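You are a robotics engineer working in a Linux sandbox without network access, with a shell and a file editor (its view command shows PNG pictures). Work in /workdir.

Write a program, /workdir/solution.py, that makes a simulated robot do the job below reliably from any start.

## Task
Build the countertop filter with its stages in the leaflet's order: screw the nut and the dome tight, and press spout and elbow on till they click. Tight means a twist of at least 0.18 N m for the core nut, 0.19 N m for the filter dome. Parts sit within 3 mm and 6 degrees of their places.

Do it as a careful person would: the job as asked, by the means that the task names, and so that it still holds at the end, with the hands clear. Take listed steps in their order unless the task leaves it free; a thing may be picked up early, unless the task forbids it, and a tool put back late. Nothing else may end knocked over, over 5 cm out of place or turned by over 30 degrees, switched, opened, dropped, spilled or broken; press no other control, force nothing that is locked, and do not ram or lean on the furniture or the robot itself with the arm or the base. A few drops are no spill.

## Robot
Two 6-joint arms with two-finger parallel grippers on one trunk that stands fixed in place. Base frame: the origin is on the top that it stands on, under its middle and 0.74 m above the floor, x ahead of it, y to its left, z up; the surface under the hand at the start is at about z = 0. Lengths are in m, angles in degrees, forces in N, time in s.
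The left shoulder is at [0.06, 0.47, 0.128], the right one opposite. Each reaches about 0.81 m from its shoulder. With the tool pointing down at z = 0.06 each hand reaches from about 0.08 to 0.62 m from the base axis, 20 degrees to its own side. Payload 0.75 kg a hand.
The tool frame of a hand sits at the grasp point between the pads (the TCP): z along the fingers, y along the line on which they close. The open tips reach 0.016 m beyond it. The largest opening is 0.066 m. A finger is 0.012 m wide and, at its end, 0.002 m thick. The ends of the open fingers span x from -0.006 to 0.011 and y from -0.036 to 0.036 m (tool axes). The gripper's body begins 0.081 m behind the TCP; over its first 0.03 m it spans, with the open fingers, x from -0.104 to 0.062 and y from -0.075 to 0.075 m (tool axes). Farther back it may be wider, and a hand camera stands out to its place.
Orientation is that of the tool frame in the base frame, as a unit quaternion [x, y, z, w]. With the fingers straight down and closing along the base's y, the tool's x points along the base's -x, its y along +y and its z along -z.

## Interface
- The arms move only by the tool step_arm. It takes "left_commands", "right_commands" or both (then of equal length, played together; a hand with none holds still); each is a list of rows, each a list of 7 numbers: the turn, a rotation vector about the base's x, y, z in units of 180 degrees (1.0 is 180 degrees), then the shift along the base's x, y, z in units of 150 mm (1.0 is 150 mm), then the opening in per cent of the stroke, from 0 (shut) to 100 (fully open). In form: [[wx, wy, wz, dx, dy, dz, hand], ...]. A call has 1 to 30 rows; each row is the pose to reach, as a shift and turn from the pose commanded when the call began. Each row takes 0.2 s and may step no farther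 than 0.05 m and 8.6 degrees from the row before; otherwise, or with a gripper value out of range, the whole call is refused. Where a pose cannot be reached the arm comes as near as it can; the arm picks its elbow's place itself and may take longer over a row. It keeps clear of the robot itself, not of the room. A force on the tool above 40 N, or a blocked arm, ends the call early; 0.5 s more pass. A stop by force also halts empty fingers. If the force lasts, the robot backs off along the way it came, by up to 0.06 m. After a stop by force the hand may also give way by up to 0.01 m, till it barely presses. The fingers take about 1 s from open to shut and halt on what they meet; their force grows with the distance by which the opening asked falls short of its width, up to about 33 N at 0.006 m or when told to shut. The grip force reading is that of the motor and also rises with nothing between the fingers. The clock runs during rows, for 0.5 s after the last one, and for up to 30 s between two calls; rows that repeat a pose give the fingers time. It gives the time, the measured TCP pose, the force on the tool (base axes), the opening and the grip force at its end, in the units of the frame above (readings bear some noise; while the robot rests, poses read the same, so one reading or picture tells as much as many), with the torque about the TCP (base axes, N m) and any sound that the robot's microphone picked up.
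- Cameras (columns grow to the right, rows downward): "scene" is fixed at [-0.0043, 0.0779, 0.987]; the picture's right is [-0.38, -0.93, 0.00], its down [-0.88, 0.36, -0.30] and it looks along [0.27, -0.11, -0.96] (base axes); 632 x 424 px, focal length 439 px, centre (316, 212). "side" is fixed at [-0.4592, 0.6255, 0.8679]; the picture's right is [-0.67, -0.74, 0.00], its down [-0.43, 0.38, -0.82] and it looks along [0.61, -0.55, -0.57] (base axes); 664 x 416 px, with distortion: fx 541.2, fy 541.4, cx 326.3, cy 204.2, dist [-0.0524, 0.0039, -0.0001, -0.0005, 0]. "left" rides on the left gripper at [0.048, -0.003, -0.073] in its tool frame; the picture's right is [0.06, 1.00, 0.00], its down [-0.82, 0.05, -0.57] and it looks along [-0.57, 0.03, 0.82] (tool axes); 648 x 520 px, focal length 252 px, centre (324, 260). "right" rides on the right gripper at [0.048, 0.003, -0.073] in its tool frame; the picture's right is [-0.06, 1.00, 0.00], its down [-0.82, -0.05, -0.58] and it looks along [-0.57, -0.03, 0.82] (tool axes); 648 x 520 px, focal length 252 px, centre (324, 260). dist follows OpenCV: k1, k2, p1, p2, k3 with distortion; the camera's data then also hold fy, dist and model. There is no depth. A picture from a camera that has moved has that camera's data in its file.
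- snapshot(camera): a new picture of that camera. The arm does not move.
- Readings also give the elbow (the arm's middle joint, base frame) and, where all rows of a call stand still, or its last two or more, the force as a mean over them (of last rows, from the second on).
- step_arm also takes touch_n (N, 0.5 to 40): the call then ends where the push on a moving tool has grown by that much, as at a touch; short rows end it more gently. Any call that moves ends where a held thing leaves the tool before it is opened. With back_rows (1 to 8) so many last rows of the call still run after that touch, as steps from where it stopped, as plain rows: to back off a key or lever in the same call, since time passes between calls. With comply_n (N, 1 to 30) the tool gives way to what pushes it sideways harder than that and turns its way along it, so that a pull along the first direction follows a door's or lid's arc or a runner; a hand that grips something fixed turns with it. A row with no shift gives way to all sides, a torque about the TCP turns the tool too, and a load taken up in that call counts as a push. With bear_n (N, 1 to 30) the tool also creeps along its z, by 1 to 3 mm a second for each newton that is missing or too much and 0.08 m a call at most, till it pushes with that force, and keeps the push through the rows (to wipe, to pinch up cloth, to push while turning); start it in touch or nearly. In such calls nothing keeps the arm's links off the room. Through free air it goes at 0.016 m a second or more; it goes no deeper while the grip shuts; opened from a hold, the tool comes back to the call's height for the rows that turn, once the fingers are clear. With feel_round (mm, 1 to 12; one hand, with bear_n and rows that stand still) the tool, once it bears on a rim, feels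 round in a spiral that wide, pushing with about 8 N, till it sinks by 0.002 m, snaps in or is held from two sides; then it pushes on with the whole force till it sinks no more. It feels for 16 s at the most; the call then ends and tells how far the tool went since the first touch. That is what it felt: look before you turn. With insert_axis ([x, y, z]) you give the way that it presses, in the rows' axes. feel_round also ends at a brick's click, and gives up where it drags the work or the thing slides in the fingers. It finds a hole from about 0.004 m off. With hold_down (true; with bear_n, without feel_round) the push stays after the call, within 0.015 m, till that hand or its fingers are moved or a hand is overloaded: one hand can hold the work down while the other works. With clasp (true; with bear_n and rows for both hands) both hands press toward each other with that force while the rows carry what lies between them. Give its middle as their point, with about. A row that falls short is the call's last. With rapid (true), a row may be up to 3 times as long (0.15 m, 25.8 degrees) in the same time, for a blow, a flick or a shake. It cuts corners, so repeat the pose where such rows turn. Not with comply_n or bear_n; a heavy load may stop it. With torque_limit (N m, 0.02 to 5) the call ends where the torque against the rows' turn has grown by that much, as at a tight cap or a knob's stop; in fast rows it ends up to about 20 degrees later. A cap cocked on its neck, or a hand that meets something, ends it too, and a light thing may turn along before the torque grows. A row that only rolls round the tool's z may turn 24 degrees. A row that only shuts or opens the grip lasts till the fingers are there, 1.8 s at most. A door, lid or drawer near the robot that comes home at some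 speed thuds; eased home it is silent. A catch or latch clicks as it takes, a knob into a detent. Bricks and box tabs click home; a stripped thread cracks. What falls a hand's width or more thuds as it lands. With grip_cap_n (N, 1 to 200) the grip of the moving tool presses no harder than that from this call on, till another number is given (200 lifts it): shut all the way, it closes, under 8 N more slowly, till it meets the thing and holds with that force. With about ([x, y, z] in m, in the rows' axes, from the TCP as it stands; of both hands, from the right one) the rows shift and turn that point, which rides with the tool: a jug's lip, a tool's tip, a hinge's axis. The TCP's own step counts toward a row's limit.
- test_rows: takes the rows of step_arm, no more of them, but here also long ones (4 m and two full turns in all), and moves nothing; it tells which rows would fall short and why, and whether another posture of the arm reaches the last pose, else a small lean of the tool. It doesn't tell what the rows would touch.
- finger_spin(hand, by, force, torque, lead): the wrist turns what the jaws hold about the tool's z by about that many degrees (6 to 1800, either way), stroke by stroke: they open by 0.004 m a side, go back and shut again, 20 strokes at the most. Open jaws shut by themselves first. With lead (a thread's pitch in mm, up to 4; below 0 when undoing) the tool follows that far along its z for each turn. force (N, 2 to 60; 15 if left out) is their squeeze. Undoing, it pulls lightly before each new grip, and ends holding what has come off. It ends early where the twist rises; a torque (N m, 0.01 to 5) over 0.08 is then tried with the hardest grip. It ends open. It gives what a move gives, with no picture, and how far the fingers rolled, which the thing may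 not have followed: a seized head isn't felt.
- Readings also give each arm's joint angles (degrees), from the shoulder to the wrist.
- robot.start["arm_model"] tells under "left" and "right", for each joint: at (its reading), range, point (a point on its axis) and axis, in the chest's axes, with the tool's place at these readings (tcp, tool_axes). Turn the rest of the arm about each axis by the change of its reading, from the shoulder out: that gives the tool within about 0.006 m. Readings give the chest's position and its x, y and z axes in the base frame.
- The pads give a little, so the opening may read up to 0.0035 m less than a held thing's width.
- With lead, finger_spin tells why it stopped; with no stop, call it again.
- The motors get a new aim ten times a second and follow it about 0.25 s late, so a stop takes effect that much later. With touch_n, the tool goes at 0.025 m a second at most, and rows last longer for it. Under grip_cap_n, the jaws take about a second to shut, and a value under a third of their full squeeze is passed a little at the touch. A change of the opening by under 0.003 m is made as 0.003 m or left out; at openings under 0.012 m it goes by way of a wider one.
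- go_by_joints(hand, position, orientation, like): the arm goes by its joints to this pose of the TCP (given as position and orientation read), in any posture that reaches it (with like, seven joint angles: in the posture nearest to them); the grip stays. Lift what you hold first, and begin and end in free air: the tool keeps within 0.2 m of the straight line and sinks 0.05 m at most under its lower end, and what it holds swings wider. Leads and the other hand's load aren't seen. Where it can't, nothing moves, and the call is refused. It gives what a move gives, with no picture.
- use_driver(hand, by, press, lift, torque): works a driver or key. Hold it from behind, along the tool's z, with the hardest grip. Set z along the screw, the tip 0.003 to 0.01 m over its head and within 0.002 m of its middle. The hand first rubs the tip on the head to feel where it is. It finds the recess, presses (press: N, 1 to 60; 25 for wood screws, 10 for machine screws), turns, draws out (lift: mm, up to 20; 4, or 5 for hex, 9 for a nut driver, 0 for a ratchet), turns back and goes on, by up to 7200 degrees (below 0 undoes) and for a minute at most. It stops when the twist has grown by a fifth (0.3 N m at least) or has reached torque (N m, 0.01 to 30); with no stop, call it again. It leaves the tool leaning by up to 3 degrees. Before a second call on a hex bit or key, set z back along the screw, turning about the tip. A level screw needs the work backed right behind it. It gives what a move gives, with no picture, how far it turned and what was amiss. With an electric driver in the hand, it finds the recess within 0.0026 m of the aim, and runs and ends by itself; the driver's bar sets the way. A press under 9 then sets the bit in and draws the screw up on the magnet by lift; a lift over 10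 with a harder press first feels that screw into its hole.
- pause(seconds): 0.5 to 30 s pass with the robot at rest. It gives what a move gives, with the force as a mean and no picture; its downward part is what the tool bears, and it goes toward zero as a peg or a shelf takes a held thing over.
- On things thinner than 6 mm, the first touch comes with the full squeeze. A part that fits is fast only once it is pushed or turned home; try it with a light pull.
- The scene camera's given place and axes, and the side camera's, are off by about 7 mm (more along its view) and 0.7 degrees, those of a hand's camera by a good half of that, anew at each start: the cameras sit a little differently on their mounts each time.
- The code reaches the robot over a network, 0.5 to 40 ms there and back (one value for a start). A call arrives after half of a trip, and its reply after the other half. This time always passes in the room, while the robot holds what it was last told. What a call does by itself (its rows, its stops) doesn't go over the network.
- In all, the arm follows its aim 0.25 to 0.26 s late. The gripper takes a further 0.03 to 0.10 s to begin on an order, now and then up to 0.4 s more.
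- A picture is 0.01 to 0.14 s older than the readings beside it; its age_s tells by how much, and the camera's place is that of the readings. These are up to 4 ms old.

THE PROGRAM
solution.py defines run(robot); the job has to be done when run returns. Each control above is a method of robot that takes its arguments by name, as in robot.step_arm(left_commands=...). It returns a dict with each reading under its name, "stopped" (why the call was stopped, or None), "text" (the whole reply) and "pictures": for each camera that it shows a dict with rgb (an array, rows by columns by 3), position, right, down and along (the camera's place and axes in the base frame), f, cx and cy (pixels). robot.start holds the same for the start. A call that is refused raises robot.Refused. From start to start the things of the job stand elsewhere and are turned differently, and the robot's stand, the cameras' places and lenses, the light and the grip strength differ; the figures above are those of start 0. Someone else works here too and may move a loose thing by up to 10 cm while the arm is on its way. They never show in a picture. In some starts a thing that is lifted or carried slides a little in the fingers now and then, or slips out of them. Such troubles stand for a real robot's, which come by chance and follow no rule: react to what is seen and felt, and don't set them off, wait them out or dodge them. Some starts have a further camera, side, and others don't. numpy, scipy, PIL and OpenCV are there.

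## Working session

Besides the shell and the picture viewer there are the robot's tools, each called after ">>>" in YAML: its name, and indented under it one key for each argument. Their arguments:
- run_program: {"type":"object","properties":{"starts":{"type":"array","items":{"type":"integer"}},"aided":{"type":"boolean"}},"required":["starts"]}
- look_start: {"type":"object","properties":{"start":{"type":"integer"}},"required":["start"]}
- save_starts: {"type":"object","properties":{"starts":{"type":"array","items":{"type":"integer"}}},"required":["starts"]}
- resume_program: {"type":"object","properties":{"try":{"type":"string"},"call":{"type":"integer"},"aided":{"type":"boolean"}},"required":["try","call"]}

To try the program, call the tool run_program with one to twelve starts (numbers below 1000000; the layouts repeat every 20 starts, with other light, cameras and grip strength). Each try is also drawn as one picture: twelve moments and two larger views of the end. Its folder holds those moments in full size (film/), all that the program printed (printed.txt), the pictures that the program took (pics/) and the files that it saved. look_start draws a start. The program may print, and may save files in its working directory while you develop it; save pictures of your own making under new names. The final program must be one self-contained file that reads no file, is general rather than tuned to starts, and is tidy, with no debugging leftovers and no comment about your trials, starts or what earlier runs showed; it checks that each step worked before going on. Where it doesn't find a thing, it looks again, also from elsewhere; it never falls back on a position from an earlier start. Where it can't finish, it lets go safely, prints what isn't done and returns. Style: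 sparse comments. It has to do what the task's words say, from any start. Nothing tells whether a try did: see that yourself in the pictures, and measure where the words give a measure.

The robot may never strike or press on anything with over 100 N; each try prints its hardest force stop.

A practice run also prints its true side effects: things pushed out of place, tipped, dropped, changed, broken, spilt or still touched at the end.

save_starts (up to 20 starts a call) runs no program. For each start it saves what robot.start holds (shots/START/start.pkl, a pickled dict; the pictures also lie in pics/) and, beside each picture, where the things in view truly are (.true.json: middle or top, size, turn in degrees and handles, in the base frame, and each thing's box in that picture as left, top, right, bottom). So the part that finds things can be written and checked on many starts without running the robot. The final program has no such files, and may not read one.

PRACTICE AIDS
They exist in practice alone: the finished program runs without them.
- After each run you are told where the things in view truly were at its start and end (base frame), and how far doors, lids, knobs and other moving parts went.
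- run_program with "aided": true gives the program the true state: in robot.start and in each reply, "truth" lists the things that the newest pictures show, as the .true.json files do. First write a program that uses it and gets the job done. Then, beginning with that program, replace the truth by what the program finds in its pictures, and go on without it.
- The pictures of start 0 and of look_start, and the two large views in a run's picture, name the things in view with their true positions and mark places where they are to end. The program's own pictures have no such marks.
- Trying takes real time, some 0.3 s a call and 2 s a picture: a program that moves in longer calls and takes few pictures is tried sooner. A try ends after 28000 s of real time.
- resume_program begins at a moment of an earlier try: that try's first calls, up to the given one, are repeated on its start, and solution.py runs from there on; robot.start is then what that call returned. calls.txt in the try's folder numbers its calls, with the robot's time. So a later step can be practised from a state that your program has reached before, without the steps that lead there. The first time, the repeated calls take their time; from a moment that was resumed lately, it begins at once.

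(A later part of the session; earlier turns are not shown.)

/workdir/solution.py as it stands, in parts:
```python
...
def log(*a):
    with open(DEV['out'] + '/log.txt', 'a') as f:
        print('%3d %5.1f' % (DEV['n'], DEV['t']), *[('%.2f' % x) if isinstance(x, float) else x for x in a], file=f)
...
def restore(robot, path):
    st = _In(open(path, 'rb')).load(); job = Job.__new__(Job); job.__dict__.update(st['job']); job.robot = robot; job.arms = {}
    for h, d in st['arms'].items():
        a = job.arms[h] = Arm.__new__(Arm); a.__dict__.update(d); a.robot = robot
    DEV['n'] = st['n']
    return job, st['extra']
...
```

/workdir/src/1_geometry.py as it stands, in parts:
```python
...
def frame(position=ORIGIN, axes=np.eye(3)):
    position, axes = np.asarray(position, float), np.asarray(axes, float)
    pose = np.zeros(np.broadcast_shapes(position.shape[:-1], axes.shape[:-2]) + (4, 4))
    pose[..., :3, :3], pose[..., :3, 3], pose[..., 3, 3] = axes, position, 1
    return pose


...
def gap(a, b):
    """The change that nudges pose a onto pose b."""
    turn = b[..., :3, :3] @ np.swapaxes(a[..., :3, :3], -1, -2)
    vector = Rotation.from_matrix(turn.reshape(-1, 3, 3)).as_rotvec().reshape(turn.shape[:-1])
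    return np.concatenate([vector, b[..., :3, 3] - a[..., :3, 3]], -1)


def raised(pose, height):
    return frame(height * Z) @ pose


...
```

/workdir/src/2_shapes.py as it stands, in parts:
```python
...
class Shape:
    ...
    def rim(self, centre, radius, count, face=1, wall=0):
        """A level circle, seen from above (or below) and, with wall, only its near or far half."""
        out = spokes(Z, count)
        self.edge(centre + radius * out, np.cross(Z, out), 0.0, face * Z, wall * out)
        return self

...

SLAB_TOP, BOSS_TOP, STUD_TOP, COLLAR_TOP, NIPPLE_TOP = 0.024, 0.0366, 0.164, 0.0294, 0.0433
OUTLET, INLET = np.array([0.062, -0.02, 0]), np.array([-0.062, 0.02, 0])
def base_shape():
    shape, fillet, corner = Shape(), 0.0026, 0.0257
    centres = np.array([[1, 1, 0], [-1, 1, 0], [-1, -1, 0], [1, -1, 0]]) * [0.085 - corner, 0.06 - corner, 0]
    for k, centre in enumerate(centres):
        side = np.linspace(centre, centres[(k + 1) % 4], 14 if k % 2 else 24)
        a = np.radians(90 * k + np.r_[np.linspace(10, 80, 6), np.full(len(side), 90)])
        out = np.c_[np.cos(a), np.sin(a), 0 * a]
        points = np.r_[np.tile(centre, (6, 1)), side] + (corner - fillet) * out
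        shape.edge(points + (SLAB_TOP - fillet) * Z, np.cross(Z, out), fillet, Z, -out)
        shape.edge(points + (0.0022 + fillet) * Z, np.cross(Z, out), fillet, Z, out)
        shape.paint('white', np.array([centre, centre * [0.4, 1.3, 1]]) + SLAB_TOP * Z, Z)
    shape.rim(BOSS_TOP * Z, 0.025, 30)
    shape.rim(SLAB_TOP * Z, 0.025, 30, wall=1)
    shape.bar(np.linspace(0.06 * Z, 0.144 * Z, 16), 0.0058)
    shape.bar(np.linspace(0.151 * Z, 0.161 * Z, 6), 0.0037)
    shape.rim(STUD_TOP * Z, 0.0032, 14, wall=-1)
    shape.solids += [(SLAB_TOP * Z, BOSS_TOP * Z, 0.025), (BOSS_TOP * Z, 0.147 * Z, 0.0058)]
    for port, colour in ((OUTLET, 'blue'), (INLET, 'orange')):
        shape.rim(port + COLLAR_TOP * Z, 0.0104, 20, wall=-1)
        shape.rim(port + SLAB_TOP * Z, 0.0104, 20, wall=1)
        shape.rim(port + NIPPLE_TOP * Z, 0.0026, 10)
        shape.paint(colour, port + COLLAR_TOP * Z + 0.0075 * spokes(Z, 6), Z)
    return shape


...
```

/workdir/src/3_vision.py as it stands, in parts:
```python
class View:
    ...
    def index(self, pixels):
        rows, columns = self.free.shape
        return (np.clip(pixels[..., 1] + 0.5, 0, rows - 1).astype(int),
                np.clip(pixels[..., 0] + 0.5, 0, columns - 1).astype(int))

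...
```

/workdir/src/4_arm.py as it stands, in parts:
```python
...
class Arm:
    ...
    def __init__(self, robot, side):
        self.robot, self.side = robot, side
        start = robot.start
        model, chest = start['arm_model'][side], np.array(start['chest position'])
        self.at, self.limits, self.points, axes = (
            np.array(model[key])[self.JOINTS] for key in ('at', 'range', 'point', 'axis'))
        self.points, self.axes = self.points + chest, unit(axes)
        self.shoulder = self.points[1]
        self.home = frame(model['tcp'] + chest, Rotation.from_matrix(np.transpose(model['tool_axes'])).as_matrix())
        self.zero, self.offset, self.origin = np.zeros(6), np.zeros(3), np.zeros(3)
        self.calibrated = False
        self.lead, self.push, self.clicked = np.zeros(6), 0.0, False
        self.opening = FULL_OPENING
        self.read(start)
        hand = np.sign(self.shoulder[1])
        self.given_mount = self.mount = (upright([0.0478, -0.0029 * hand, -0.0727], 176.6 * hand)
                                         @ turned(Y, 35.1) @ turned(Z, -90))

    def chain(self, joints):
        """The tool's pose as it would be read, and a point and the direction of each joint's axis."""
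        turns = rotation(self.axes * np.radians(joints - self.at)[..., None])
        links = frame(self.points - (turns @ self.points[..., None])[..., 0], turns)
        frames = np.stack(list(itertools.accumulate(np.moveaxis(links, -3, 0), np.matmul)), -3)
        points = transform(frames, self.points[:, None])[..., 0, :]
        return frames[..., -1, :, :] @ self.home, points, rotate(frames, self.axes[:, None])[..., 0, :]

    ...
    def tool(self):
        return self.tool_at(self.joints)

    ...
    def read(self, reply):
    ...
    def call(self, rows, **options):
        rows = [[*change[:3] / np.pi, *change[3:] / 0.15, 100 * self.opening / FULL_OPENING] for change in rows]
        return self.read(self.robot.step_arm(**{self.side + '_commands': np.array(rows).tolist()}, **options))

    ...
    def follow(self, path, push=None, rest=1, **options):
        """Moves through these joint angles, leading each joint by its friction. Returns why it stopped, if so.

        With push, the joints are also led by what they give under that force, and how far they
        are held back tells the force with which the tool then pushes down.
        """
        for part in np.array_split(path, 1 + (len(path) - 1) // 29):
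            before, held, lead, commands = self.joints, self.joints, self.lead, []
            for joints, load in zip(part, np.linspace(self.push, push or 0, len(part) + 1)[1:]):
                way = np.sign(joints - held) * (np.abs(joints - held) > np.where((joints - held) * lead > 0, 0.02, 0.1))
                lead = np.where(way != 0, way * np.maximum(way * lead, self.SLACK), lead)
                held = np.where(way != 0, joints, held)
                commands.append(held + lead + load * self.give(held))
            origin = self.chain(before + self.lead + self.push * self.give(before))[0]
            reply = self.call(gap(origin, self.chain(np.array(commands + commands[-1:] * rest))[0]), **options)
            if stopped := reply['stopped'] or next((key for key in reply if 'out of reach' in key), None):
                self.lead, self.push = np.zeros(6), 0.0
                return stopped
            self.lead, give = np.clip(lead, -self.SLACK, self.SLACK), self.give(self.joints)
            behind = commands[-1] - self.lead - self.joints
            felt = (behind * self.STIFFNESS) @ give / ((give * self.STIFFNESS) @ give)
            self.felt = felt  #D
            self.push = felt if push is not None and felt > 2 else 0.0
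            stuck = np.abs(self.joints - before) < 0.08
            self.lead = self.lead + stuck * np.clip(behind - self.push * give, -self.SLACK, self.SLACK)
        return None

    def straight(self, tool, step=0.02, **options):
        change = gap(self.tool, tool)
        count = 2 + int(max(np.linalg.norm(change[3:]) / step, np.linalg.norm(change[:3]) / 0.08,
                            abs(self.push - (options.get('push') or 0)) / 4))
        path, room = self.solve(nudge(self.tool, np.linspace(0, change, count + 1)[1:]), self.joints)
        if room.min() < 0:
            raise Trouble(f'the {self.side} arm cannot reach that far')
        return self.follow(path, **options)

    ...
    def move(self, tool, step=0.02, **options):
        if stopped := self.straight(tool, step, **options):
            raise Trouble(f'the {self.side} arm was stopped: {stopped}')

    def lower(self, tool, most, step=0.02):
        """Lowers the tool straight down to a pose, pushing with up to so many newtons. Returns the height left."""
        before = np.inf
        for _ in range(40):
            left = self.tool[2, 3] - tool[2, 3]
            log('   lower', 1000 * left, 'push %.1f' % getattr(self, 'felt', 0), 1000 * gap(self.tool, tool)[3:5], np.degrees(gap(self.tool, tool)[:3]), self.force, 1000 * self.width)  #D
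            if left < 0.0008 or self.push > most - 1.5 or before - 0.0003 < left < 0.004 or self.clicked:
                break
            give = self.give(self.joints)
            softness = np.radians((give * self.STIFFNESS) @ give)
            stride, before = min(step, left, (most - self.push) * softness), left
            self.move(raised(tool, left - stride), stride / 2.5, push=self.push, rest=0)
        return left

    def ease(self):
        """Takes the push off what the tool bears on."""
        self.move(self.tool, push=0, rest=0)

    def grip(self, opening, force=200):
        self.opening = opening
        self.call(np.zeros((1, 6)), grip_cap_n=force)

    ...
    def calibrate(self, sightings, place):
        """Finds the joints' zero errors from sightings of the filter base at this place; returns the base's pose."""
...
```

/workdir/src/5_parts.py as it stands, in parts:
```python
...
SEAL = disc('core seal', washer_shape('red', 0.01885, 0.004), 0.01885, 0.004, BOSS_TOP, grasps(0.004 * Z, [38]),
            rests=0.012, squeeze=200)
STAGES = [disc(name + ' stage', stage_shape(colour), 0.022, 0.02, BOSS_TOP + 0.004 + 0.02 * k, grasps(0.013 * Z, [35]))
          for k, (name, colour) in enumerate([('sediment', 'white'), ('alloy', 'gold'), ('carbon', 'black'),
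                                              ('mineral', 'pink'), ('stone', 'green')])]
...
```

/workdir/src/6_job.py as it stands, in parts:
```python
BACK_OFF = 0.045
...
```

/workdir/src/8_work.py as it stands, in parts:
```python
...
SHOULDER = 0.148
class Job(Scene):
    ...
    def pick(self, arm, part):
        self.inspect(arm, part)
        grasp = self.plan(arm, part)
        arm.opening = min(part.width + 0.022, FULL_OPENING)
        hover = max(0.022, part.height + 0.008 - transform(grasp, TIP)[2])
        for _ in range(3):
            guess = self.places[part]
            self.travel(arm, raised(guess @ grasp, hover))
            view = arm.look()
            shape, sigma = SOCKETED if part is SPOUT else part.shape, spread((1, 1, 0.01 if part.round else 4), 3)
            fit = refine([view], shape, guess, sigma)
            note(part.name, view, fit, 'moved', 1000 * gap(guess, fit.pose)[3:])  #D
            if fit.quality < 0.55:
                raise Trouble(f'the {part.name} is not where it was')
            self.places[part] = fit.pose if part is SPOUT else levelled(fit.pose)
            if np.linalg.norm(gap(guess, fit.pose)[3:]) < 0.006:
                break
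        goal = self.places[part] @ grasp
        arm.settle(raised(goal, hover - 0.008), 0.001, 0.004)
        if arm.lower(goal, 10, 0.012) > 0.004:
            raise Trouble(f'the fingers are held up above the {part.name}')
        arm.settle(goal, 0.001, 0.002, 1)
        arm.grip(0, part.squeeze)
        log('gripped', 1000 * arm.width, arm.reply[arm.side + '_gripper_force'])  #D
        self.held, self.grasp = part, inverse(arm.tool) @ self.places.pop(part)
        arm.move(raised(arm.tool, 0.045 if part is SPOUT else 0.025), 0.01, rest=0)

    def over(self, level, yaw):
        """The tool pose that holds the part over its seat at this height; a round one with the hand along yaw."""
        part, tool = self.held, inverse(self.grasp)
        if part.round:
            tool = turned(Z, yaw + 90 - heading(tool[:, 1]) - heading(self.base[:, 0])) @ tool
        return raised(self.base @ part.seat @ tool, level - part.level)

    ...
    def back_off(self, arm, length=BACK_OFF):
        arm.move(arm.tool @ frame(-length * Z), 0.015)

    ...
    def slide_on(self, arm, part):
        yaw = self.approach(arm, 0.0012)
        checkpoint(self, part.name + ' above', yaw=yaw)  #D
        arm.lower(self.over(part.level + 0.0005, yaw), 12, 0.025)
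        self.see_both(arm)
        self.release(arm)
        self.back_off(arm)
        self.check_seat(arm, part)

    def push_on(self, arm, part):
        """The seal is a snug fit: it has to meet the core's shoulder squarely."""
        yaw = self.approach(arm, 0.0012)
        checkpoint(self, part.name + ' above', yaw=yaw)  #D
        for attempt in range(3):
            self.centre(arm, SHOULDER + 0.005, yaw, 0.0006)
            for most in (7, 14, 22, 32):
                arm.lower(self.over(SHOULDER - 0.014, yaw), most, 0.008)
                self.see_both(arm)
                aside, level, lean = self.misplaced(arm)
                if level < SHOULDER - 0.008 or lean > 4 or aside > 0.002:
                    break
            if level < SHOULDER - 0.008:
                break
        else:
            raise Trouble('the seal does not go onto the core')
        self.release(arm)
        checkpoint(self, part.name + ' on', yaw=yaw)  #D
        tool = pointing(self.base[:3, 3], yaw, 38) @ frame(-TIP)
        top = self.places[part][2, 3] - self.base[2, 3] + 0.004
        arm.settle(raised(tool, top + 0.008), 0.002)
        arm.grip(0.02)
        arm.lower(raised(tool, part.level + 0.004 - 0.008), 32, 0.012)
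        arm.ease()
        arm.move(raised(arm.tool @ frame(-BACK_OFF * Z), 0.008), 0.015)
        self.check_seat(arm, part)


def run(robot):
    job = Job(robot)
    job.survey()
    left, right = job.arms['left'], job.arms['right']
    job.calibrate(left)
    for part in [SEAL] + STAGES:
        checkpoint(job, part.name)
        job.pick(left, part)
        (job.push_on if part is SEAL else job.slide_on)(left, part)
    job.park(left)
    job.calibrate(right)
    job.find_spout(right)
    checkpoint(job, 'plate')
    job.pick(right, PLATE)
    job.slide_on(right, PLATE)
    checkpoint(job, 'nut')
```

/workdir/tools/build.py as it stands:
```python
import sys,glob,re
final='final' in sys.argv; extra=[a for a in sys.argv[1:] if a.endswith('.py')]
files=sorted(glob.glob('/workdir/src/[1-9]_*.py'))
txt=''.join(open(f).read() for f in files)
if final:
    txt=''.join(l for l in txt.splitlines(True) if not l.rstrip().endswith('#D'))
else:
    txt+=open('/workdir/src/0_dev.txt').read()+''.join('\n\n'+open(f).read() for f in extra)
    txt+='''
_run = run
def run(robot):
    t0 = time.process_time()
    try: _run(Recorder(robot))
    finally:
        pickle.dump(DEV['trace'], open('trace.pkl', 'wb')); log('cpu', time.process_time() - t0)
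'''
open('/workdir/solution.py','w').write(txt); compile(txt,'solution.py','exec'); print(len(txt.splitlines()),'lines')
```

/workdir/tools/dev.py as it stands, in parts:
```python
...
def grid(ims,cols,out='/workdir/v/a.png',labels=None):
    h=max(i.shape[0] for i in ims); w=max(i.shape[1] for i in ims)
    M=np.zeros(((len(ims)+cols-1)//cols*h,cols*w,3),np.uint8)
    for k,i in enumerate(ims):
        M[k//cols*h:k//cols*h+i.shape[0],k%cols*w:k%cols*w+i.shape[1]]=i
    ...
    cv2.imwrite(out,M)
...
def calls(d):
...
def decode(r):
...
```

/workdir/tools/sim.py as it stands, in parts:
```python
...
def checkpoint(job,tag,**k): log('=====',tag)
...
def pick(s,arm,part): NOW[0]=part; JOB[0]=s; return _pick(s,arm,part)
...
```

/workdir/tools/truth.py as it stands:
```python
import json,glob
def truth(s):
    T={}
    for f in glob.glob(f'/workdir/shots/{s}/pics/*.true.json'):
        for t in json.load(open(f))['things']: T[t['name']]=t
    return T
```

>>> resume_program:
  try: "018_start0"
  call: 65
  aided: true

```text
start 0: the program ran to its end; ended at 112 s after 5 calls; force stops 0; side effects: none; picture: runs/019_start0/film.png
truly, at the start (base frame, m): filter base middle [0.24, -0.061, 0.082], turned 132.0 degrees; core seal middle [0.297, 0.189, 0.014], turned 87.0 degrees; sediment stage middle [0.344, 0.121, 0.014], turned 87.0 degrees; alloy stage middle [0.261, 0.256, 0.014], turned 87.0 degrees; carbon stage middle [0.417, 0.182, 0.014], turned 87.0 degrees; mineral stage middle [0.254, 0.126, 0.014], turned 87.0 degrees; stone stage middle [0.351, 0.251, 0.014], turned 87.0 degrees; pressure plate middle [0.216, -0.244, 0.016], turned 93.0 degrees; core nut middle [0.219, -0.309, 0.011], turned -87.0 degrees; filter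 dome middle [0.371, -0.251, 0.086], turned -87.0 degrees; spout middle [0.349, -0.362, 0.075], turned -87.0 degrees; inlet elbow middle [0.258, -0.373, 0.021], turned -87.0 degrees; stage tray middle [0.342, 0.186, 0.007], turned -93.0 degrees; countertop filter leaflet middle [0.595, -0.055, 0.133], turned -90.0 degrees; dome tray middle [0.304, -0.304, 0.016], turned -87.0 degrees; red tea towel middle [0.336, 0.425, 0.022], its own corners [[0.377, 0.407, 0.001], [0.431, 0.338, 0.044], [0.276, 0.401, 0.001], [0.337, 0.542, 0.001]], 21% lying open
truly, at the end (base frame, m): filter base middle [0.239, -0.061, 0.082], turned 132.0 degrees; core seal middle [0.239, -0.062, 0.04], turned -38.0 degrees; sediment stage middle [0.344, 0.121, 0.014], turned 87.0 degrees; alloy stage middle [0.261, 0.256, 0.014], turned 87.0 degrees; carbon stage middle [0.417, 0.182, 0.014], turned 87.0 degrees; mineral stage middle [0.254, 0.126, 0.014], turned 87.0 degrees; stone stage middle [0.351, 0.251, 0.014], turned 87.0 degrees; pressure plate middle [0.216, -0.244, 0.016], turned 93.0 degrees; core nut middle [0.219, -0.309, 0.011], turned -87.0 degrees; filter dome middle [0.371, -0.251, 0.086], turned -87.0 degrees; spout middle [0.349, -0.362, 0.075], turned -87.0 degrees; inlet elbow middle [0.258, -0.373, 0.021], turned -87.0 degrees; stage tray middle [0.342, 0.186, 0.007], turned -93.0 degrees; dome tray middle [0.304, -0.304, 0.016], turned -87.0 degrees; countertop filter leaflet middle [0.595, -0.055, 0.133], turned -90.0 degrees
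```

```bash
cd /workdir; d=$(ls -d runs/* | tail -1); cut -c1-600 $d/log.txt; python3 - <<E
exec(open('/workdir/tools/dev.py').read())
L=calls('$d'); ims=[]
for n,k,r in L[1:]:
    if n=='snapshot':
        im=decode(r)['pictures'][k['camera']]['rgb'][...,::-1]
        if k['camera']=='side': im=cv2.resize(im[120:320,230:480],None,fx=2.6,fy=2.6,interpolation=cv2.INTER_CUBIC)
        ims.append(im)
grid(ims,3)
E
```

```text
 66   0.0    TRUE filter base [0.24, -0.061, 0.082] yaw 132.00 tilt 0 [0.0, 0.164]
 66   0.0    TRUE core seal [0.239, -0.061, 0.04] yaw -38.00 tilt 0 [0.038, 0.042]
 67   0.0    TRUE core seal [0.239, -0.061, 0.04] yaw -38.00 tilt 0 [0.038, 0.042]
 67   0.0 [{'name': 'core seal', 'centre': [0.239, -0.061, 0.04], 'size': [0.038, 0.038, 0.004], 'yaw': -38.0, 'tilt': 0, 'foot_top_z': [0.038, 0.042]}]
 67   0.0 tool [243.41 -51.99  59.59] tip [246.25 -54.34  42.09] stud in tool [-67.01  -0.77 -79.6 ]
 68 110.4 [1.1 8.1 5.9]
 70 112.1 base q 0.88 n 191 c 0.52 [244.66 -55.01  -0.1 ] tilt [-0.14 -0.16] yaw 131.9 moved [-0.44 -0.42  0.3 ]
 70 112.1 seated q 0.73 n 75 c 0.49 [244.15 -55.88  37.66] tilt [ 0.5  -0.43] yaw 131.9 off [-0.51 -0.87  1.16] [0.43 0.5  0.  ]
 70 112.1 cpu 0.64
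```

View /workdir/v/a.png

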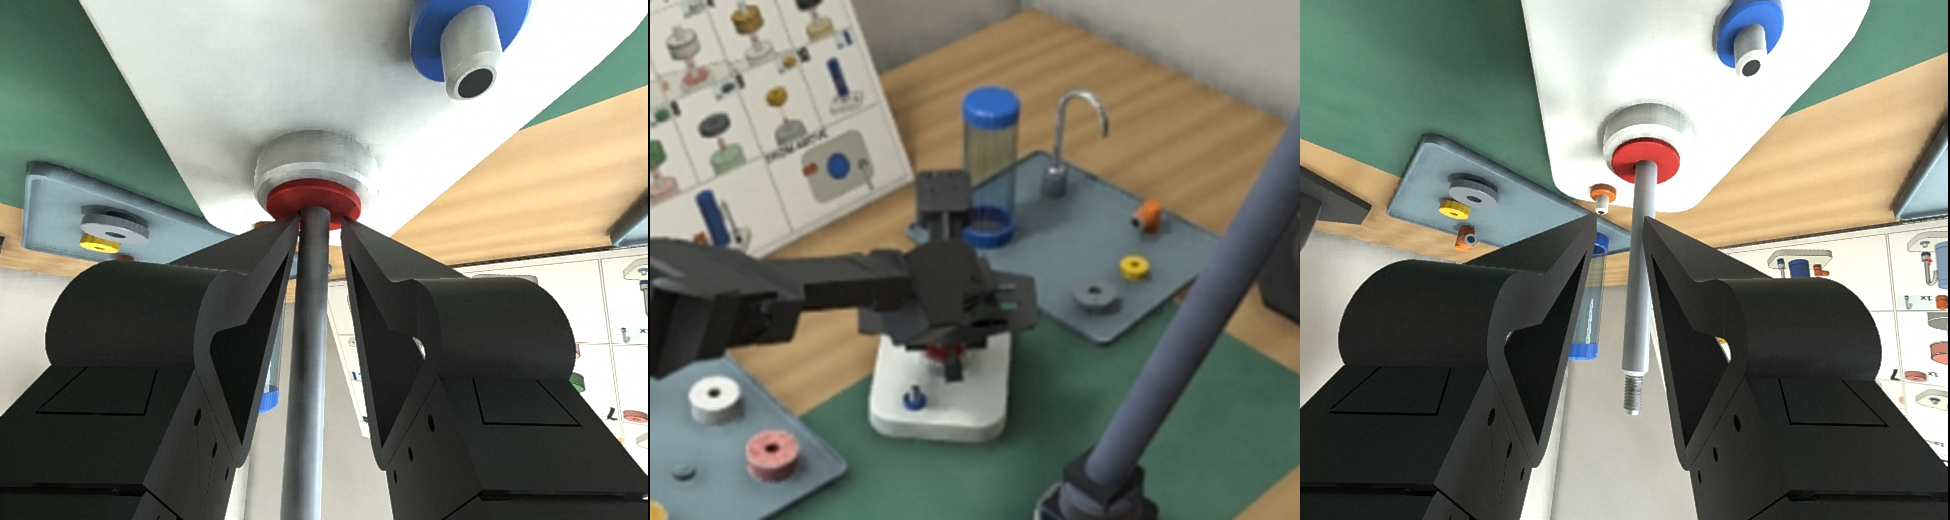

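```bash
cd /workdir; python3 - <<'E'
p='src/4_arm.py'; s=open(p).read()
s=s.replace("self.lead, self.push, self.clicked = np.zeros(6), 0.0, False","self.lead, self.strain, self.push, self.clicked = np.zeros(6), np.zeros(6), 0.0, False")
a=s.index("        for part in np.array_split(path, 1 + (len(path) - 1) // 29):"); b=s.index("    def straight(")
s=s[:a]+'''        for part in np.array_split(path, 1 + (len(path) - 1) // 29):
            before, held, lead, commands = self.joints, self.joints, self.lead, []
            for joints, share in zip(part, np.linspace(0, 1, len(part) + 1)[1:]):
                way = np.sign(joints - held) * (np.abs(joints - held) > np.where((joints - held) * lead > 0, 0.02, 0.1))
                lead = np.where(way != 0, way * np.maximum(way * lead, self.SLACK), lead)
                held = np.where(way != 0, joints, held)
                commands.append(held + lead + (1 - share) * self.strain + share * (push or 0) * self.give(held))
            origin = self.chain(before + self.lead + self.strain)[0]
            reply = self.call(gap(origin, self.chain(np.array(commands + commands[-1:] * rest))[0]), **options)
            if stopped := reply['stopped'] or next((key for key in reply if 'out of reach' in key), None):
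                self.lead, self.strain, self.push = np.zeros(6), np.zeros(6), 0.0
                return stopped
            self.lead, give = np.clip(lead, -self.SLACK, self.SLACK), self.give(self.joints)
            self.strain = commands[-1] - self.lead - self.joints
            self.push = (self.strain * self.STIFFNESS) @ give / ((give * self.STIFFNESS) @ give)
            self.felt = self.push  #D
            if push is None or self.push < 2.5:
                stuck = np.abs(self.joints - before) < 0.08
                self.lead = self.lead + stuck * np.clip(self.strain, -self.SLACK, self.SLACK)
                self.strain, self.push = np.zeros(6), 0.0
        return None

'''+s[b:]
a=s.index("    def lower("); b=s.index("    def ease(")
s=s[:a]+'''    def lower(self, tool, most, step=0.008, near=0.003):
        """Lowers the tool straight down to a pose, or till it is held up near it, and returns the height left.

        Where it is held up sooner, it pushes harder step by step, with up to so many newtons.
        """
        before, stride, stalls = np.inf, 0, 0
        for _ in range(60):
            left = self.tool[2, 3] - tool[2, 3]
            stalls = stalls + 1 if before - left < 0.4 * stride else 0
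            log('   lower', 1000 * left, 'push %.1f' % getattr(self, 'felt', 0), 1000 * gap(self.tool, tool)[3:5], np.degrees(gap(self.tool, tool)[:3]), self.force, 1000 * self.width)  #D
            if left < 0.0008 or self.clicked or stalls and (left < near or self.push > most - 1.5):
                break
            give = self.give(self.joints)
            stride, push = min(step, left, max(34 - self.push, 2) * np.radians((give * self.STIFFNESS) @ give) / 2), self.push
            if stalls > (push == 0):
                stride, push = min(left, 0.0015), push + 4
            before = left
            if self.straight(raised(tool, left - stride), max(stride / 2.5, 0.002), push=min(push, most), rest=0):
                return self.tool[2, 3] - tool[2, 3]
        return left

'''+s[b:]
open(p,'w').write(s)

p='src/2_shapes.py'; s=open(p).read()
s=s.replace("0.024, 0.0366, 0.164","0.024, 0.038, 0.164")
s=s.replace("shape.rim(BOSS_TOP * Z, 0.025, 30)","shape.rim(0.0366 * Z, 0.025, 30)")
s=s.replace("[(SLAB_TOP * Z, BOSS_TOP * Z, 0.025),","[(SLAB_TOP * Z, 0.0366 * Z, 0.025),")
open(p,'w').write(s)

p='src/8_work.py'; s=open(p).read()
s=s.replace("arm.lower(goal, 10, 0.012)","arm.lower(goal, 6)")
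s=s.replace("""        arm.lower(self.over(part.level + 0.0005, yaw), 12, 0.025)
""","""        arm.lower(self.over(max(SHOULDER - 0.01, part.level + 0.0005), yaw), 8)
        arm.lower(self.over(part.level + 0.0005, yaw), 12, 0.025)
""")
s=s.replace("for most in (7, 14, 22, 32):\n                arm.lower(self.over(SHOULDER - 0.014, yaw), most, 0.008)","for most in (10, 18, 25, 32):\n                arm.lower(self.over(SHOULDER - 0.014, yaw), most, 0.006)")
s=s.replace("lean > 4 or aside > 0.002","lean > 4 or aside > 0.0028")
s=s.replace("""        arm.lower(raised(tool, part.level + 0.004 - 0.008), 32, 0.012)
        arm.ease()
        arm.move(raised(arm.tool @ frame(-BACK_OFF * Z), 0.008), 0.015)
""","""        arm.lower(raised(tool, top - 0.002), 6, 0.005)
        arm.lower(raised(tool, part.level + 0.003), 32, 0.01, 0.0025)
        arm.ease()
        arm.move(raised(arm.tool, 0.006), rest=0)
        arm.grip(0.05)
        self.back_off(arm)
""")
s=s.replace("""    job.calibrate(left)
    for part in [SEAL] + STAGES:
        checkpoint(job, part.name)
        job.pick(left, part)
""","""    job.calibrate(left)
    rest(job, [SEAL] + STAGES)


def rest(job, parts):
    left, right = job.arms['left'], job.arms['right']
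    for part in parts:
        if not job.held:
            checkpoint(job, part.name)
            job.pick(left, part)
""")
open(p,'w').write(s)
E
cat > exp/t1.py <<'E'
def run(robot):
    job, extra = restore(robot, '/workdir/runs/018_start0/ck_035_core_seal_above.pkl')
    for a in job.arms.values(): a.strain = np.zeros(6)
    job.approach = lambda arm, w: (job.__dict__.pop('approach'), extra['yaw'])[1]
    rest(job, [SEAL] + STAGES)
E
python3 tools/sim.py 0;  python3 tools/build.py exp/t1.py
```

```text
0 calls 167 t 321 cpu 6 tight [] plans 5.59 2.60 2.61 2.24 2.12 2.15 0.77 []
1250 lines
```

>>> resume_program:
  try: "018_start0"
  call: 35

```text
start 0: the program crashed; ended at 399 s after 224 calls; force stops 0; side effects: cf stone on the floor; picture: runs/020_start0/film.png
truly, at the start (base frame, m): filter base middle [0.24, -0.061, 0.082], turned 132.0 degrees; core seal middle [0.297, 0.189, 0.014], turned 87.0 degrees; sediment stage middle [0.344, 0.121, 0.014], turned 87.0 degrees; alloy stage middle [0.261, 0.256, 0.014], turned 87.0 degrees; carbon stage middle [0.417, 0.182, 0.014], turned 87.0 degrees; mineral stage middle [0.254, 0.126, 0.014], turned 87.0 degrees; stone stage middle [0.351, 0.251, 0.014], turned 87.0 degrees; pressure plate middle [0.216, -0.244, 0.016], turned 93.0 degrees; core nut middle [0.219, -0.309, 0.011], turned -87.0 degrees; filter dome middle [0.371, -0.251, 0.086], turned -87.0 degrees; spout middle [0.349, -0.362, 0.075], turned -87.0 degrees; inlet elbow middle [0.258, -0.373, 0.021], turned -87.0 degrees; stage tray middle [0.342, 0.186, 0.007], turned -93.0 degrees; countertop filter leaflet middle [0.595, -0.055, 0.133], turned -90.0 degrees; dome tray middle [0.304, -0.304, 0.016], turned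 -87.0 degrees; red tea towel middle [0.336, 0.425, 0.022], its own corners [[0.377, 0.407, 0.001], [0.431, 0.338, 0.044], [0.276, 0.401, 0.001], [0.337, 0.542, 0.001]], 21% lying open
truly, at the end (base frame, m): filter base middle [0.24, -0.061, 0.082], turned 132.0 degrees; core seal middle [0.239, -0.061, 0.062], turned -38.0 degrees; sediment stage middle [0.24, -0.061, 0.074], turned -55.0 degrees; alloy stage middle [0.24, -0.06, 0.094], turned -55.0 degrees; carbon stage middle [0.239, -0.06, 0.114], turned -65.0 degrees; mineral stage middle [0.24, -0.061, 0.134], turned -55.0 degrees; stone stage middle [-0.028, -0.507, -0.73], turned -150.0 degrees; pressure plate middle [0.216, -0.244, 0.016], turned 93.0 degrees; core nut middle [0.219, -0.309, 0.011], turned -87.0 degrees; filter dome middle [0.371, -0.251, 0.086], turned -87.0 degrees; spout middle [0.349, -0.362, 0.075], turned -87.0 degrees; inlet elbow middle [0.258, -0.373, 0.021], turned -87.0 degrees; dome tray middle [0.304, -0.304, 0.016], turned -87.0 degrees; red tea towel middle [0.336, 0.425, 0.022], its own corners [[0.377, 0.407, 0.001], [0.431, 0.338, 0.044], [0.276, 0.401, 0.001], [0.337, 0.542, 0.001]], 21% lying open
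Traceback (most recent call last):
  File "solution.py", line 1248, in run
    try: _run(Recorder(robot))
         ~~~~^^^^^^^^^^^^^^^^^
  File "solution.py", line 1243, in run
    rest(job, [SEAL] + STAGES)
    ~~~~^^^^^^^^^^^^^^^^^^^^^^
  File "solution.py", line 1175, in rest
    job.find_spout(right)
    ~~~~~~~~~~~~~~^^^^^^^
  File "solution.py", line 1002, in find_spout
    if self.spot_spout(self.look_at(arm, centre + 0.06 * Z, side, lean, 0.32), centre[:2]):
                       ~~~~~~~~~~~~^^^^^^^^^^^^^^^^^^^^^^^^^^^^^^^^^^^^^^^^^^
  File "solution.py", line 911, in look_at
    self.travel(arm, tools[cost.argmin()])
    ~~~~~~~~~~~^^^^^^^^^^^^^^^^^^^^^^^^^^^
  File "solution.py", line 897, in travel
    raise Trouble(f'the {arm.side} arm was stopped on its way: {stopped}')
<run_path>.Trouble: the right arm was stopped on its way: stopped in row 12 (right hand): the arm was blocked (upper arm on something outside); the commanded pose is now the measured one
```

```bash
cd /workdir; d=$(ls -d runs/* | tail -1); grep -v "travel\|spot" $d/log.txt | cut -c1-170 | head -120
```

```text
 35   0.0 ===== core seal above
 37  73.5    settle 2 [ 0.12 -0.36  0.57] [-0.06  0.12  0.17]
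 38  73.5 held q 0.90 n 60 c 0.49 [245.85 -54.21 152.1 ] tilt [-0.16 -0.05] yaw -120.2 moved [ 0.25 -0.17 -0.12] [-0.01 -0.09 -0.  ]
 38  73.5 base q 0.81 n 129 c 0.40 [245.43 -54.27  -0.49] tilt [-0.19 -0.08] yaw 131.8 moved [ 0.01  0.04 -0.31]
 38  73.5    misplaced [  0.43 152.59   0.16]
 38  73.5    lower 18.59 push -0.3 [-0.4  -0.06] [-0.05  0.16  0.2 ] [-0.7 -2.4  3.5] 36.50
 39  75.4    lower 13.89 push 0.8 [-0.68  0.02] [0.23 0.08 0.06] [-0.1 -2.   3.5] 36.50
 40  76.8    lower 12.39 push 2.2 [-0.79  0.71] [0.54 0.19 0.02] [-1.5  5.3  5.2] 36.50
 41  78.1    lower 11.59 push 4.0 [-0.92  0.8 ] [0.79 0.24 0.13] [-0.6  1.5 10.6] 36.50
 42  79.3    lower 11.59 push 8.8 [-0.9   0.81] [0.38 0.17 0.14] [-0.5  5.4  9. ] 36.50
 43  79.3 held q 0.95 n 60 c 0.50 [246.36 -55.45 145.1 ] tilt [-0.07  0.38] yaw -120.2 moved [0.01 0.01 0.01] [ 0.01  0.05 -0.  ]
 43  79.3 base q 0.80 n 136 c 0.42 [245.24 -54.61  -0.43] tilt [-0.1  -0.11] yaw 131.9 moved [-0.19 -0.34  0.06]
 43  79.3    misplaced [  1.4  145.53   0.39]
 43  79.3    lower 11.51 push 8.8 [-1.12  0.75] [0.38 0.07 0.14] [-0.5  5.4  9. ] 36.50
 44  81.2    lower 9.64 push 10.8 [-0.94  0.48] [0.6  0.63 0.05] [ 1.2 -4.9 17.2] 36.50
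 45  82.3    lower 7.02 push 14.2 [-0.22  0.26] [-0.03  0.41  0.49] [ 0.1  2.6 13.9] 36.50
 46  83.7    lower 1.70 push 14.5 [-0.09  0.35] [0.07 0.42 0.27] [ 2.5 -5.5 19.2] 36.50
 47  84.6    lower 0.49 push 14.8 [0.07 0.05] [0.11 0.55 0.31] [ 2.3 -6.3 19.8] 36.50
 48  84.6 held q 0.85 n 60 c 0.41 [245.56 -54.9  134.44] tilt [-0.43  0.17] yaw -120.3 moved [0.06 0.07 0.01] [-0.02  0.01 -0.  ]
 48  84.6 base q 0.77 n 147 c 0.42 [245.36 -54.57  -0.09] tilt [-0.17 -0.18] yaw 131.8 moved [0.12 0.04 0.34]
 48  84.6    misplaced [  0.39 134.52   0.46]
 50  88.5 ===== core seal on
 52  90.6    settle 2 [-0.09 -0.45 -0.85] [-0.2   0.06 -0.02]
 53  91.7    lower 13.36 push 0.4 [0.07 1.14] [0.4  0.23 0.26] [ 2.  -5.2 -3.2] 19.50
 54  93.1    lower 8.84 push 0.3 [ 0.43 -0.85] [ 0.15  0.14 -0.15] [0.3 0.4 2.1] 19.50
 55  94.4    lower 3.61 push 1.0 [ 0.58 -0.29] [ 0.01 -0.04  0.09] [-0.5 -1.2  3.1] 19.50
 56  95.6    lower 3.31 push 1.7 [0.23 0.21] [0.12 0.18 0.35] [-0.8  5.1  3.9] 19.50
 57  96.7    lower 3.22 push 2.9 [0.26 0.23] [0.13 0.29 0.1 ] [-3.3  6.5  5.6] 19.50
 58  97.7    lower 3.01 push 6.7 [0.54 0.42] [0.09 0.19 0.11] [-2.5  5.6  8.6] 19.50
 58  97.7    lower 98.11 push 6.7 [0.54 0.42] [0.09 0.19 0.11] [-2.5  5.6  8.6] 19.50
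 59  99.1    lower 96.40 push 10.8 [0.05 1.01] [0.22 0.55 0.51] [-2.3  0.1 17.1] 19.50
 60 100.3    lower 94.49 push 14.6 [0.23 0.51] [0.09 0.29 0.22] [-2.1  6.2 13. ] 19.50
 61 101.6    lower 90.07 push 17.4 [0.41 0.59] [-0.07  0.37  0.45] [-1.2 -0.3 21.4] 19.50
 62 103.0    lower 84.95 push 19.8 [0.77 0.59] [0.2  0.43 0.16] [-1.6 -1.1 24.3] 19.50
 63 104.3    lower 79.22 push 21.9 [0.77 0.56] [-0.1   0.56  0.45] [-1.4  3.3 23.8] 19.80
 64 105.7    lower 73.39 push 24.0 [0.77 0.44] [0.12 0.71 0.44] [-1.8 -0.3 27.6] 19.80
 65 107.0    lower 69.37 push 26.9 [1.23 0.43] [0.1  0.54 0.33] [-1.2 -2.4 29.4] 19.80
 66 108.4    lower 65.55 push 28.5 [0.88 0.3 ] [0.06 0.43 0.36] [-1.7 -1.1 28.9] 19.80
 67 109.7    lower 63.84 push 30.3 [1.03 0.49] [0.16 0.38 0.4 ] [-1.  -0.7 30.6] 19.80
 68 110.7    lower 62.94 push 32.3 [1.02 0.6 ] [-0.04  0.46  0.33] [-1.8  2.8 29.2] 19.80
 69 111.8    lower 61.44 push 32.0 [0.92 0.49] [-0.09  0.32  0.31] [-1.9  4.5 29.9] 19.80
 70 113.0    lower 60.43 push 32.5 [1.03 0.29] [-0.06  0.19  0.12] [-1.  -1.6 31.5] 19.80
 71 114.1    lower 59.93 push 32.7 [1.05 0.6 ] [-0.12  0.32  0.08] [ 0.6 -6.9 33. ] 19.80
 76 120.3 base q 0.79 n 172 c 0.42 [245.33 -54.8   -0.12] tilt [-0.14 -0.12] yaw 131.9 moved [-0.03 -0.23 -0.03]
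 76 120.3 seated q 0.23 n 80 c 0.04 [242.83 -56.95  38.09] tilt [-0.83  0.91] yaw 131.9 off [-2.49 -2.15  0.21] [-0.91 -0.83  0.  ]
 76 120.3 ===== sediment stage
 78 123.8 plan sediment stage (np.int64(0), np.int64(7)) 2.39
 80 129.6 sediment stage q 0.75 n 89 c 0.74 [347.   125.55   2.8 ] tilt [ 0.62 -0.38] yaw 0.0 moved [ 0.58 -2.95 -2.2 ]
 81 131.0    settle 1 [-0.21 -0.23 -0.25] [-0.08  0.03 -0.12]
 81 131.0    lower 16.14 push 0.2 [-0.21 -0.23] [-0.08  0.03 -0.12] [-1.2  0.6  2.4] 65.60
 82 132.3    lower 9.44 push 1.1 [-0.67 -0.05] [-0.1   0.13 -0.17] [ 0.3 -2.5  3.3] 65.60
 83 133.7    lower 1.94 push 0.5 [-0.6  -0.07] [ 0.04 -0.01  0.16] [ 0.7 -1.9  3.7] 65.60
 84 134.8    lower -1.36 push -1.2 [ 0.23 -0.98] [ 0.08 -0.13  0.24] [ 1.  -2.3  2.6] 65.60
 85 135.8    settle 1 [ 0.01 -0.59  1.78] [-0.14 -0.07 -0.11]
 86 137.5 gripped 41.60 19.50
 90 147.3 held q 0.96 n 73 c 0.60 [237.23 -35.03 175.89] tilt [ 1.36 -1.39] yaw -141.2 moved [-0.11 -0.88  0.28] [ 0.77 -0.68 -0.03]
 90 147.3 base q 0.58 n 192 c 0.13 [245.78 -54.43  -0.2 ] tilt [0.03 0.09] yaw 131.7 moved [ 0.46  0.37 -0.08]
 90 147.3    misplaced [ 21.2  176.09   1.95]
 93 151.0    settle 3 [0.24 0.35 0.65] [-0.42  0.16 -0.22]
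 94 151.0 held q 0.93 n 73 c 0.76 [245.36 -55.07 169.47] tilt [ 0.04 -0.28] yaw -140.2 moved [ 0.08 -0.02 -0.04] [-0.07  0.03  0.  ]
 94 151.0 base q 0.49 n 142 c 0.18 [245.78 -54.52   0.33] tilt [0.04 0.08] yaw 131.7 moved [-0.01 -0.09  0.52]
 94 151.0    misplaced [  0.77 169.67   0.28]
 94 151.0 ===== sediment stage above
 94 151.0    lower 31.69 push 0.2 [0.42 0.74] [-0.28 -0.04 -0.17] [  3.6 -10.3   0.3] 41.60
 95 152.8    lower 25.38 push 0.9 [-0.68 -0.38] [ 0.19 -0.03  0.04] [  3.3 -11.6   1.3] 41.60
 96 154.2    lower 17.83 push 0.2 [ 0.67 -0.5 ] [-0.02  0.2  -0.08] [ 1.3 -2.1  3. ] 41.60
 97 155.5    lower 9.71 push -0.1 [0.71 0.01] [-0.14 -0.08  0.18] [ 0.3 -2.3  2.9] 41.60
 98 156.9    lower 1.97 push 0.1 [-0.17  0.63] [0.47 0.33 0.14] [-0.5 -1.5  3.6] 41.60
 99 158.0    lower -0.36 push -0.2 [ 0.16 -0.46] [-0.23 -0.1  -0.02] [-3.   7.5 -2.2] 41.60
 99 158.0    lower 95.14 push -0.2 [ 0.16 -0.46] [-0.23 -0.1  -0.02] [-3.   7.5 -2.2] 41.60
100 159.4    lower 72.31 push 1.1 [0.01 0.04] [ 0.12 -0.06  0.06] [-1.  -0.6  3.1] 41.60
101 160.7    lower 57.13 push 4.7 [-0.21  0.61] [0.97 0.48 0.1 ] [-1.8  1.6 13.2] 41.60
102 162.1    lower 49.43 push 12.9 [0.16 1.66] [ 1.87  0.59 -0.44] [-3.   7.  21.6] 41.60
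103 162.1 held q 0.82 n 73 c 0.62 [245.61 -55.5   92.33] tilt [ 0.77 -0.61] yaw -139.9 moved [-0.39  0.94  0.82] [ 2.52  1.22 -0.02]
103 162.1 base q 0.65 n 187 c 0.15 [245.31 -54.61  -0.74] tilt [-0.13 -0.03] yaw 131.7 moved [-0.47 -0.18 -0.54]
103 162.1    misplaced [ 0.94 93.07  0.98]
107 167.5 base q 0.80 n 137 c 0.24 [245.36 -54.42  -0.3 ] tilt [-0.07  0.01] yaw 131.8 moved [0.05 0.19 0.44]
107 167.5 seated q 0.21 n 90 c 0.76 [242.71 -53.62  36.09] tilt [-1.11  0.8 ] yaw 131.8 off [-2.65  0.8  -5.61] [-0.8  -1.11 -0.  ]
107 167.5 ===== alloy stage
109 171.2 plan alloy stage (np.int64(0), np.int64(7)) 2.17
111 176.8 alloy stage q 0.83 n 89 c 0.75 [264.75 260.76   2.44] tilt [-0.6  -0.26] yaw 0.0 moved [ 2.13 -2.88 -3.99]
112 178.1    settle 1 [ 0.61 -0.52 -0.53] [-0.24  0.43 -0.29]
112 178.1    lower 16.41 push 1.0 [ 0.61 -0.52] [-0.24  0.43 -0.29] [-2.5  5.9  2. ] 65.90
113 179.4    lower 8.74 push 0.5 [-0.77 -0.14] [ 0.23  0.25 -0.03] [-0.6 -1.2  2.7] 65.90
114 180.8    lower 1.32 push 1.1 [-0.4  -0.39] [-0.03 -0.27  0.07] [-0.7  0.3  3.4] 65.90
115 181.8    lower -0.18 push -0.3 [-0.09 -0.6 ] [-0.01 -0.23 -0.08] [ 0.2 -0.3  2.8] 65.90
115 181.8    settle 0 [-0.09 -0.6   0.18] [-0.01 -0.23 -0.08]
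116 183.3 gripped 41.60 19.20
120 192.9 held q 0.96 n 71 c 0.50 [238.7  -36.12 174.96] tilt [ 1.55 -0.84] yaw -140.7 moved [ 0.21 -0.22 -0.06] [ 0.05 -0.8  -0.01]
120 192.9 base q 0.33 n 197 c 0.14 [248.24 -56.62   0.09] tilt [-0.05 -0.08] yaw 131.7 moved [ 2.88 -2.2   0.39]
120 192.9    misplaced [ 19.48 175.27   1.76]
125 198.4    settle 5 [-0.51 -0.46 -0.24] [0.36 0.16 0.09]
126 198.4 held q 0.84 n 73 c 0.44 [245.49 -54.38 169.95] tilt [0.67 0.95] yaw -140.1 moved [-0.42 -0.14  0.13] [-0.59  0.72 -0.01]
126 198.4 base q 0.50 n 137 c 0.14 [245.85 -54.03  -0.31] tilt [0.05 0.01] yaw 131.7 moved [ 0.5   0.4  -0.01]
126 198.4    misplaced [  0.14 170.25   1.16]
126 198.4 ===== alloy stage above
126 198.4    lower 32.21 push -0.5 [-0.38 -0.39] [ 0.95 -0.67  0.07] [  3.7 -10.8  -0.7] 41.60
127 200.2    lower 24.92 push 0.3 [-0.81 -1.82] [ 0.36 -0.1  -0.2 ] [0.8 2.9 0.1] 41.60
128 201.6    lower 18.57 push 0.8 [0.72 0.5 ] [0.09 0.44 0.08] [ 0.9 -0.2  3.3] 41.60
129 202.9    lower 10.20 push -0.2 [0.08 0.5 ] [-0.37 -0.4   0.13] [-0.3 -2.1  3.7] 41.60
130 204.3    lower 2.41 push 0.1 [-0.73  0.46] [ 0.27  0.18 -0.45] [ 1.4 -3.7  3.4] 41.60
131 205.5    lower 0.99 push 0.5 [-0.23  0.72] [ 0.42  0.15 -0.09] [ 0.5 -4.8  3.6] 41.60
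132 206.4    lower 0.17 push 0.6 [-0.07 -0.  ] [0.23 0.06 0.26] [-3.8  4.3 -3.2] 41.60
132 206.4    lower 75.67 push 0.6 [-0.07 -0.  ] [0.23 0.06 0.26] [-3.8  4.3 -3.2] 41.60
133 207.8    lower 55.02 push 3.2 [-0.06  0.32] [ 0.5  -0.02  0.3 ] [ 0.6 -6.   4. ] 41.60
134 209.1    lower 48.02 push 11.7 [-0.66  1.42] [1.82 0.51 0.26] [ 0.8  2.3 16.9] 41.60
135 209.1 held q 0.61 n 75 c 0.40 [248.27 -62.6  108.09] tilt [-1.05  2.06] yaw -140.3 moved [ 2.3  -6.01 -1.95] [-0.29 -0.59  0.02]
135 209.1 base q 0.40 n 187 c 0.13 [240.39 -49.19  -0.57] tilt [-0.36 -0.14] yaw 131.8 moved [-4.96  5.24 -0.26]
135 209.1    misplaced [  8.68 108.39   2.31]
139 214.7 base q 0.64 n 144 c 0.26 [245.51 -54.38  -0.17] tilt [-0.07  0.16] yaw 131.9 moved [0.16 0.05 0.14]
139 214.7 seated q 0.29 n 90 c 0.17 [245.72 -55.42  68.12] tilt [ 1.15 -3.11] yaw 131.9 off [ 0.21 -1.04  6.29] [3.11 1.16 0.  ]
139 214.7 ===== carbon stage
141 218.6 plan carbon stage (np.int64(0), np.int64(8)) 2.30
143 224.0 carbon stage q 0.84 n 89 c 0.64 [420.96 189.47   0.49] tilt [ 0.75 -0.35] yaw 0.0 moved [ 1.8  -0.1  -1.41]
144 225.2    settle 1 [ 0.16 -0.24  1.27] [-0.12 -0.16 -0.18]
144 225.2    lower 14.62 push -1.1 [ 0.16 -0.24] [-0.12 -0.16 -0.18] [  9.5 -11.5  -1.6] 65.60
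145 226.6    lower 9.15 push 2.2 [-0.67 -0.22] [0.26 0.23 0.07] [ 1.3 -1.8  2.3] 65.60
146 227.9    lower 1.14 push -0.1 [-0.42 -0.53] [ 0.17  0.17 -0.01] [ 1.3 -1.5  3.4] 65.60
147 228.9    lower -1.00 push -0.8 [ 0.78 -0.86] [-0.09 -0.2  -0.14] [-6.3  8.1  0.9] 65.60
149 230.8    settle 2 [-0.24 -0.47  1.31] [-0.35 -0.18 -0.4 ]
```

```bash
cd /workdir; python3 - <<E
exec(open('/workdir/tools/dev.py').read())
L=calls('runs/020_start0'); ims=[]
for i in (48,76,103):
    n,k,r=L[i-35]; im=decode(r)['pictures'][k['camera']]['rgb'][...,::-1]
    ims.append(cv2.resize(im[110:380,200:450],None,fx=2.5,fy=2.5,interpolation=cv2.INTER_CUBIC))
grid(ims,3)
E
grep -v "spot" runs/020_start0/log.txt | cut -c1-190 | tail -32
```

```text
237 356.7    lower 1.98 push 12.9 [-0.2  0.8] [0.33 0.29 0.1 ] [-2.1  2.8 12.3] 41.30
238 356.7 held q 0.73 n 77 c 0.02 [245.78 -58.32 120.44] tilt [ 3.35 -2.02] yaw -160.8 moved [-0.23 -2.77 -4.1 ] [ 2.38  3.51 -0.6 ]
238 356.7 base q 0.61 n 240 c 0.15 [245.94 -54.47   1.04] tilt [ 0.27 -1.38] yaw 131.1 moved [ 0.15 -0.18  1.19]
238 356.7    misplaced [  3.86 119.4    3.92]
242 361.7 base q 0.66 n 253 c 0.16 [246.87 -55.18   1.04] tilt [-0.38 -0.65] yaw 131.5 moved [ 0.92 -0.7   0.01]
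242 361.7 seated q 0.87 n 92 c 0.02 [246.07 -55.17 123.14] tilt [0.71 0.54] yaw 131.5 off [-0.79  0.01  0.1 ] [-0.54  0.71  0.  ]
242 361.7 travel left [199.9 510.1 288.1] lift 0.00 0 margin 4.7 [28.98 95.33]
244 368.5 mount q 0.98 n 84 c 1.00 [ 2.19 -5.96 96.53] tilt [  0.06 -32.97] yaw -94.9 [ 2.9  -1.5  -9.68]
244 368.5 travel right [ 214.12 -119.34  239.98] lift 0.00 0 margin 63.6 [99.74 88.87]
246 373.6 base q 0.84 n 450 c 0.12 [234.24 -55.13   0.12] tilt [ 0.85 -0.98] yaw 131.1
246 373.6 calibrated right [-0.02 -0.15 -0.19 -1.11  0.86 -0.26] [-0.1  -0.02 -0.19] [6.94 7.62 0.  ] 131.32 misfit [0.11]
246 373.6 travel right [ 214.12 -100.45  224.37] lift 0.00 0 margin 33.3 [79.5  58.34]
248 377.3 base q 0.80 n 446 c 0.12 [245.88 -55.29   0.75] tilt [ 0.39 -0.18] yaw 131.4
248 377.3 calibrated right [-0.02 -0.17 -0.19 -1.    0.86 -1.59] [-0.17  0.3  -0.17] [8.36 7.14 0.  ] 132.67 misfit [1.13 1.25]
248 377.3 travel right [ 229.56 -113.23  222.95] lift 0.00 0 margin 32.8 [56.86 57.86]
250 382.7 base q 0.82 n 403 c 0.10 [248.16 -55.15   1.62] tilt [-0.43 -0.12] yaw 132.5
250 382.7 calibrated right [-0.01 -0.2  -0.17 -1.13  1.   -0.44] [-0.73  0.51  0.07] [7.4  8.08 0.  ] 131.53 misfit [0.95 2.2  1.51]
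250 382.7 travel right [ 274.44 -139.77  177.88] lift 0.00 0 margin 27.7 [58.69 56.9 ]
252 385.8 base q 0.76 n 494 c 0.10 [247.65 -54.93   1.6 ] tilt [-0.14 -0.16] yaw 131.4
252 385.8 calibrated right [-0.01 -0.26 -0.08 -1.28  0.97  0.08] [-0.76  0.52  0.06] [6.5  8.77 0.  ] 131.04 misfit [1.03 2.09 1.63 0.31]
252 385.8 travel right [161.93 -86.36 176.96] lift 0.00 0 margin 27.1 [58.3  52.16]
254 389.8 base q 0.75 n 521 c 0.14 [246.84 -54.82   0.28] tilt [-0.03 -0.07] yaw 131.0
254 389.8 calibrated right [-0.01 -0.31 -0.04 -1.28  0.99  0.03] [-0.76  0.4  -0.08] [6.57 9.05 0.  ] 131.09 misfit [0.98 2.09 1.74 0.56 1.32]
254 389.8 travel right [ 207.57 -137.33  127.42] lift 0.00 0 margin 22.8 [50.63 61.55]
256 393.1 base q 0.74 n 513 c 0.13 [247.33 -55.93   0.56] tilt [ 0.04 -0.19] yaw 131.3
256 393.1 calibrated right [-0.01 -0.13 -0.33 -1.33  1.11  0.01] [-0.82  0.39  0.4 ] [5.79 8.18 0.  ] 131.15 misfit [1.26 1.78 2.   0.71 1.53 1.65]
256 393.1 travel right [ 215.47 -118.65  176.6 ] lift 0.00 0 margin 21.5 [60.09 50.7 ]
258 395.5 base q 0.75 n 491 c 0.12 [247.32 -55.27   0.86] tilt [-0.18  0.05] yaw 131.1
258 395.5 calibrated right [-0.01 -0.13 -0.34 -1.32  1.11  0.06] [-0.82  0.44  0.36] [5.8  8.16 0.  ] 131.09 misfit [1.23 1.87 1.91 0.8  1.55 1.68 1.32]
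258 395.5 travel right [ 148.22 -319.35  256.59] lift 0.00 0 margin 44.8 [50.51 85.88]
259 399.4       >> step_arm ['the right upper arm leant on something, up to 39 N', 'hardest press of base, trunk or arm so far: 34 N', 'stopped in row 12 (right hand): the arm was blocked (u
259 399.4 cpu 30.25
```

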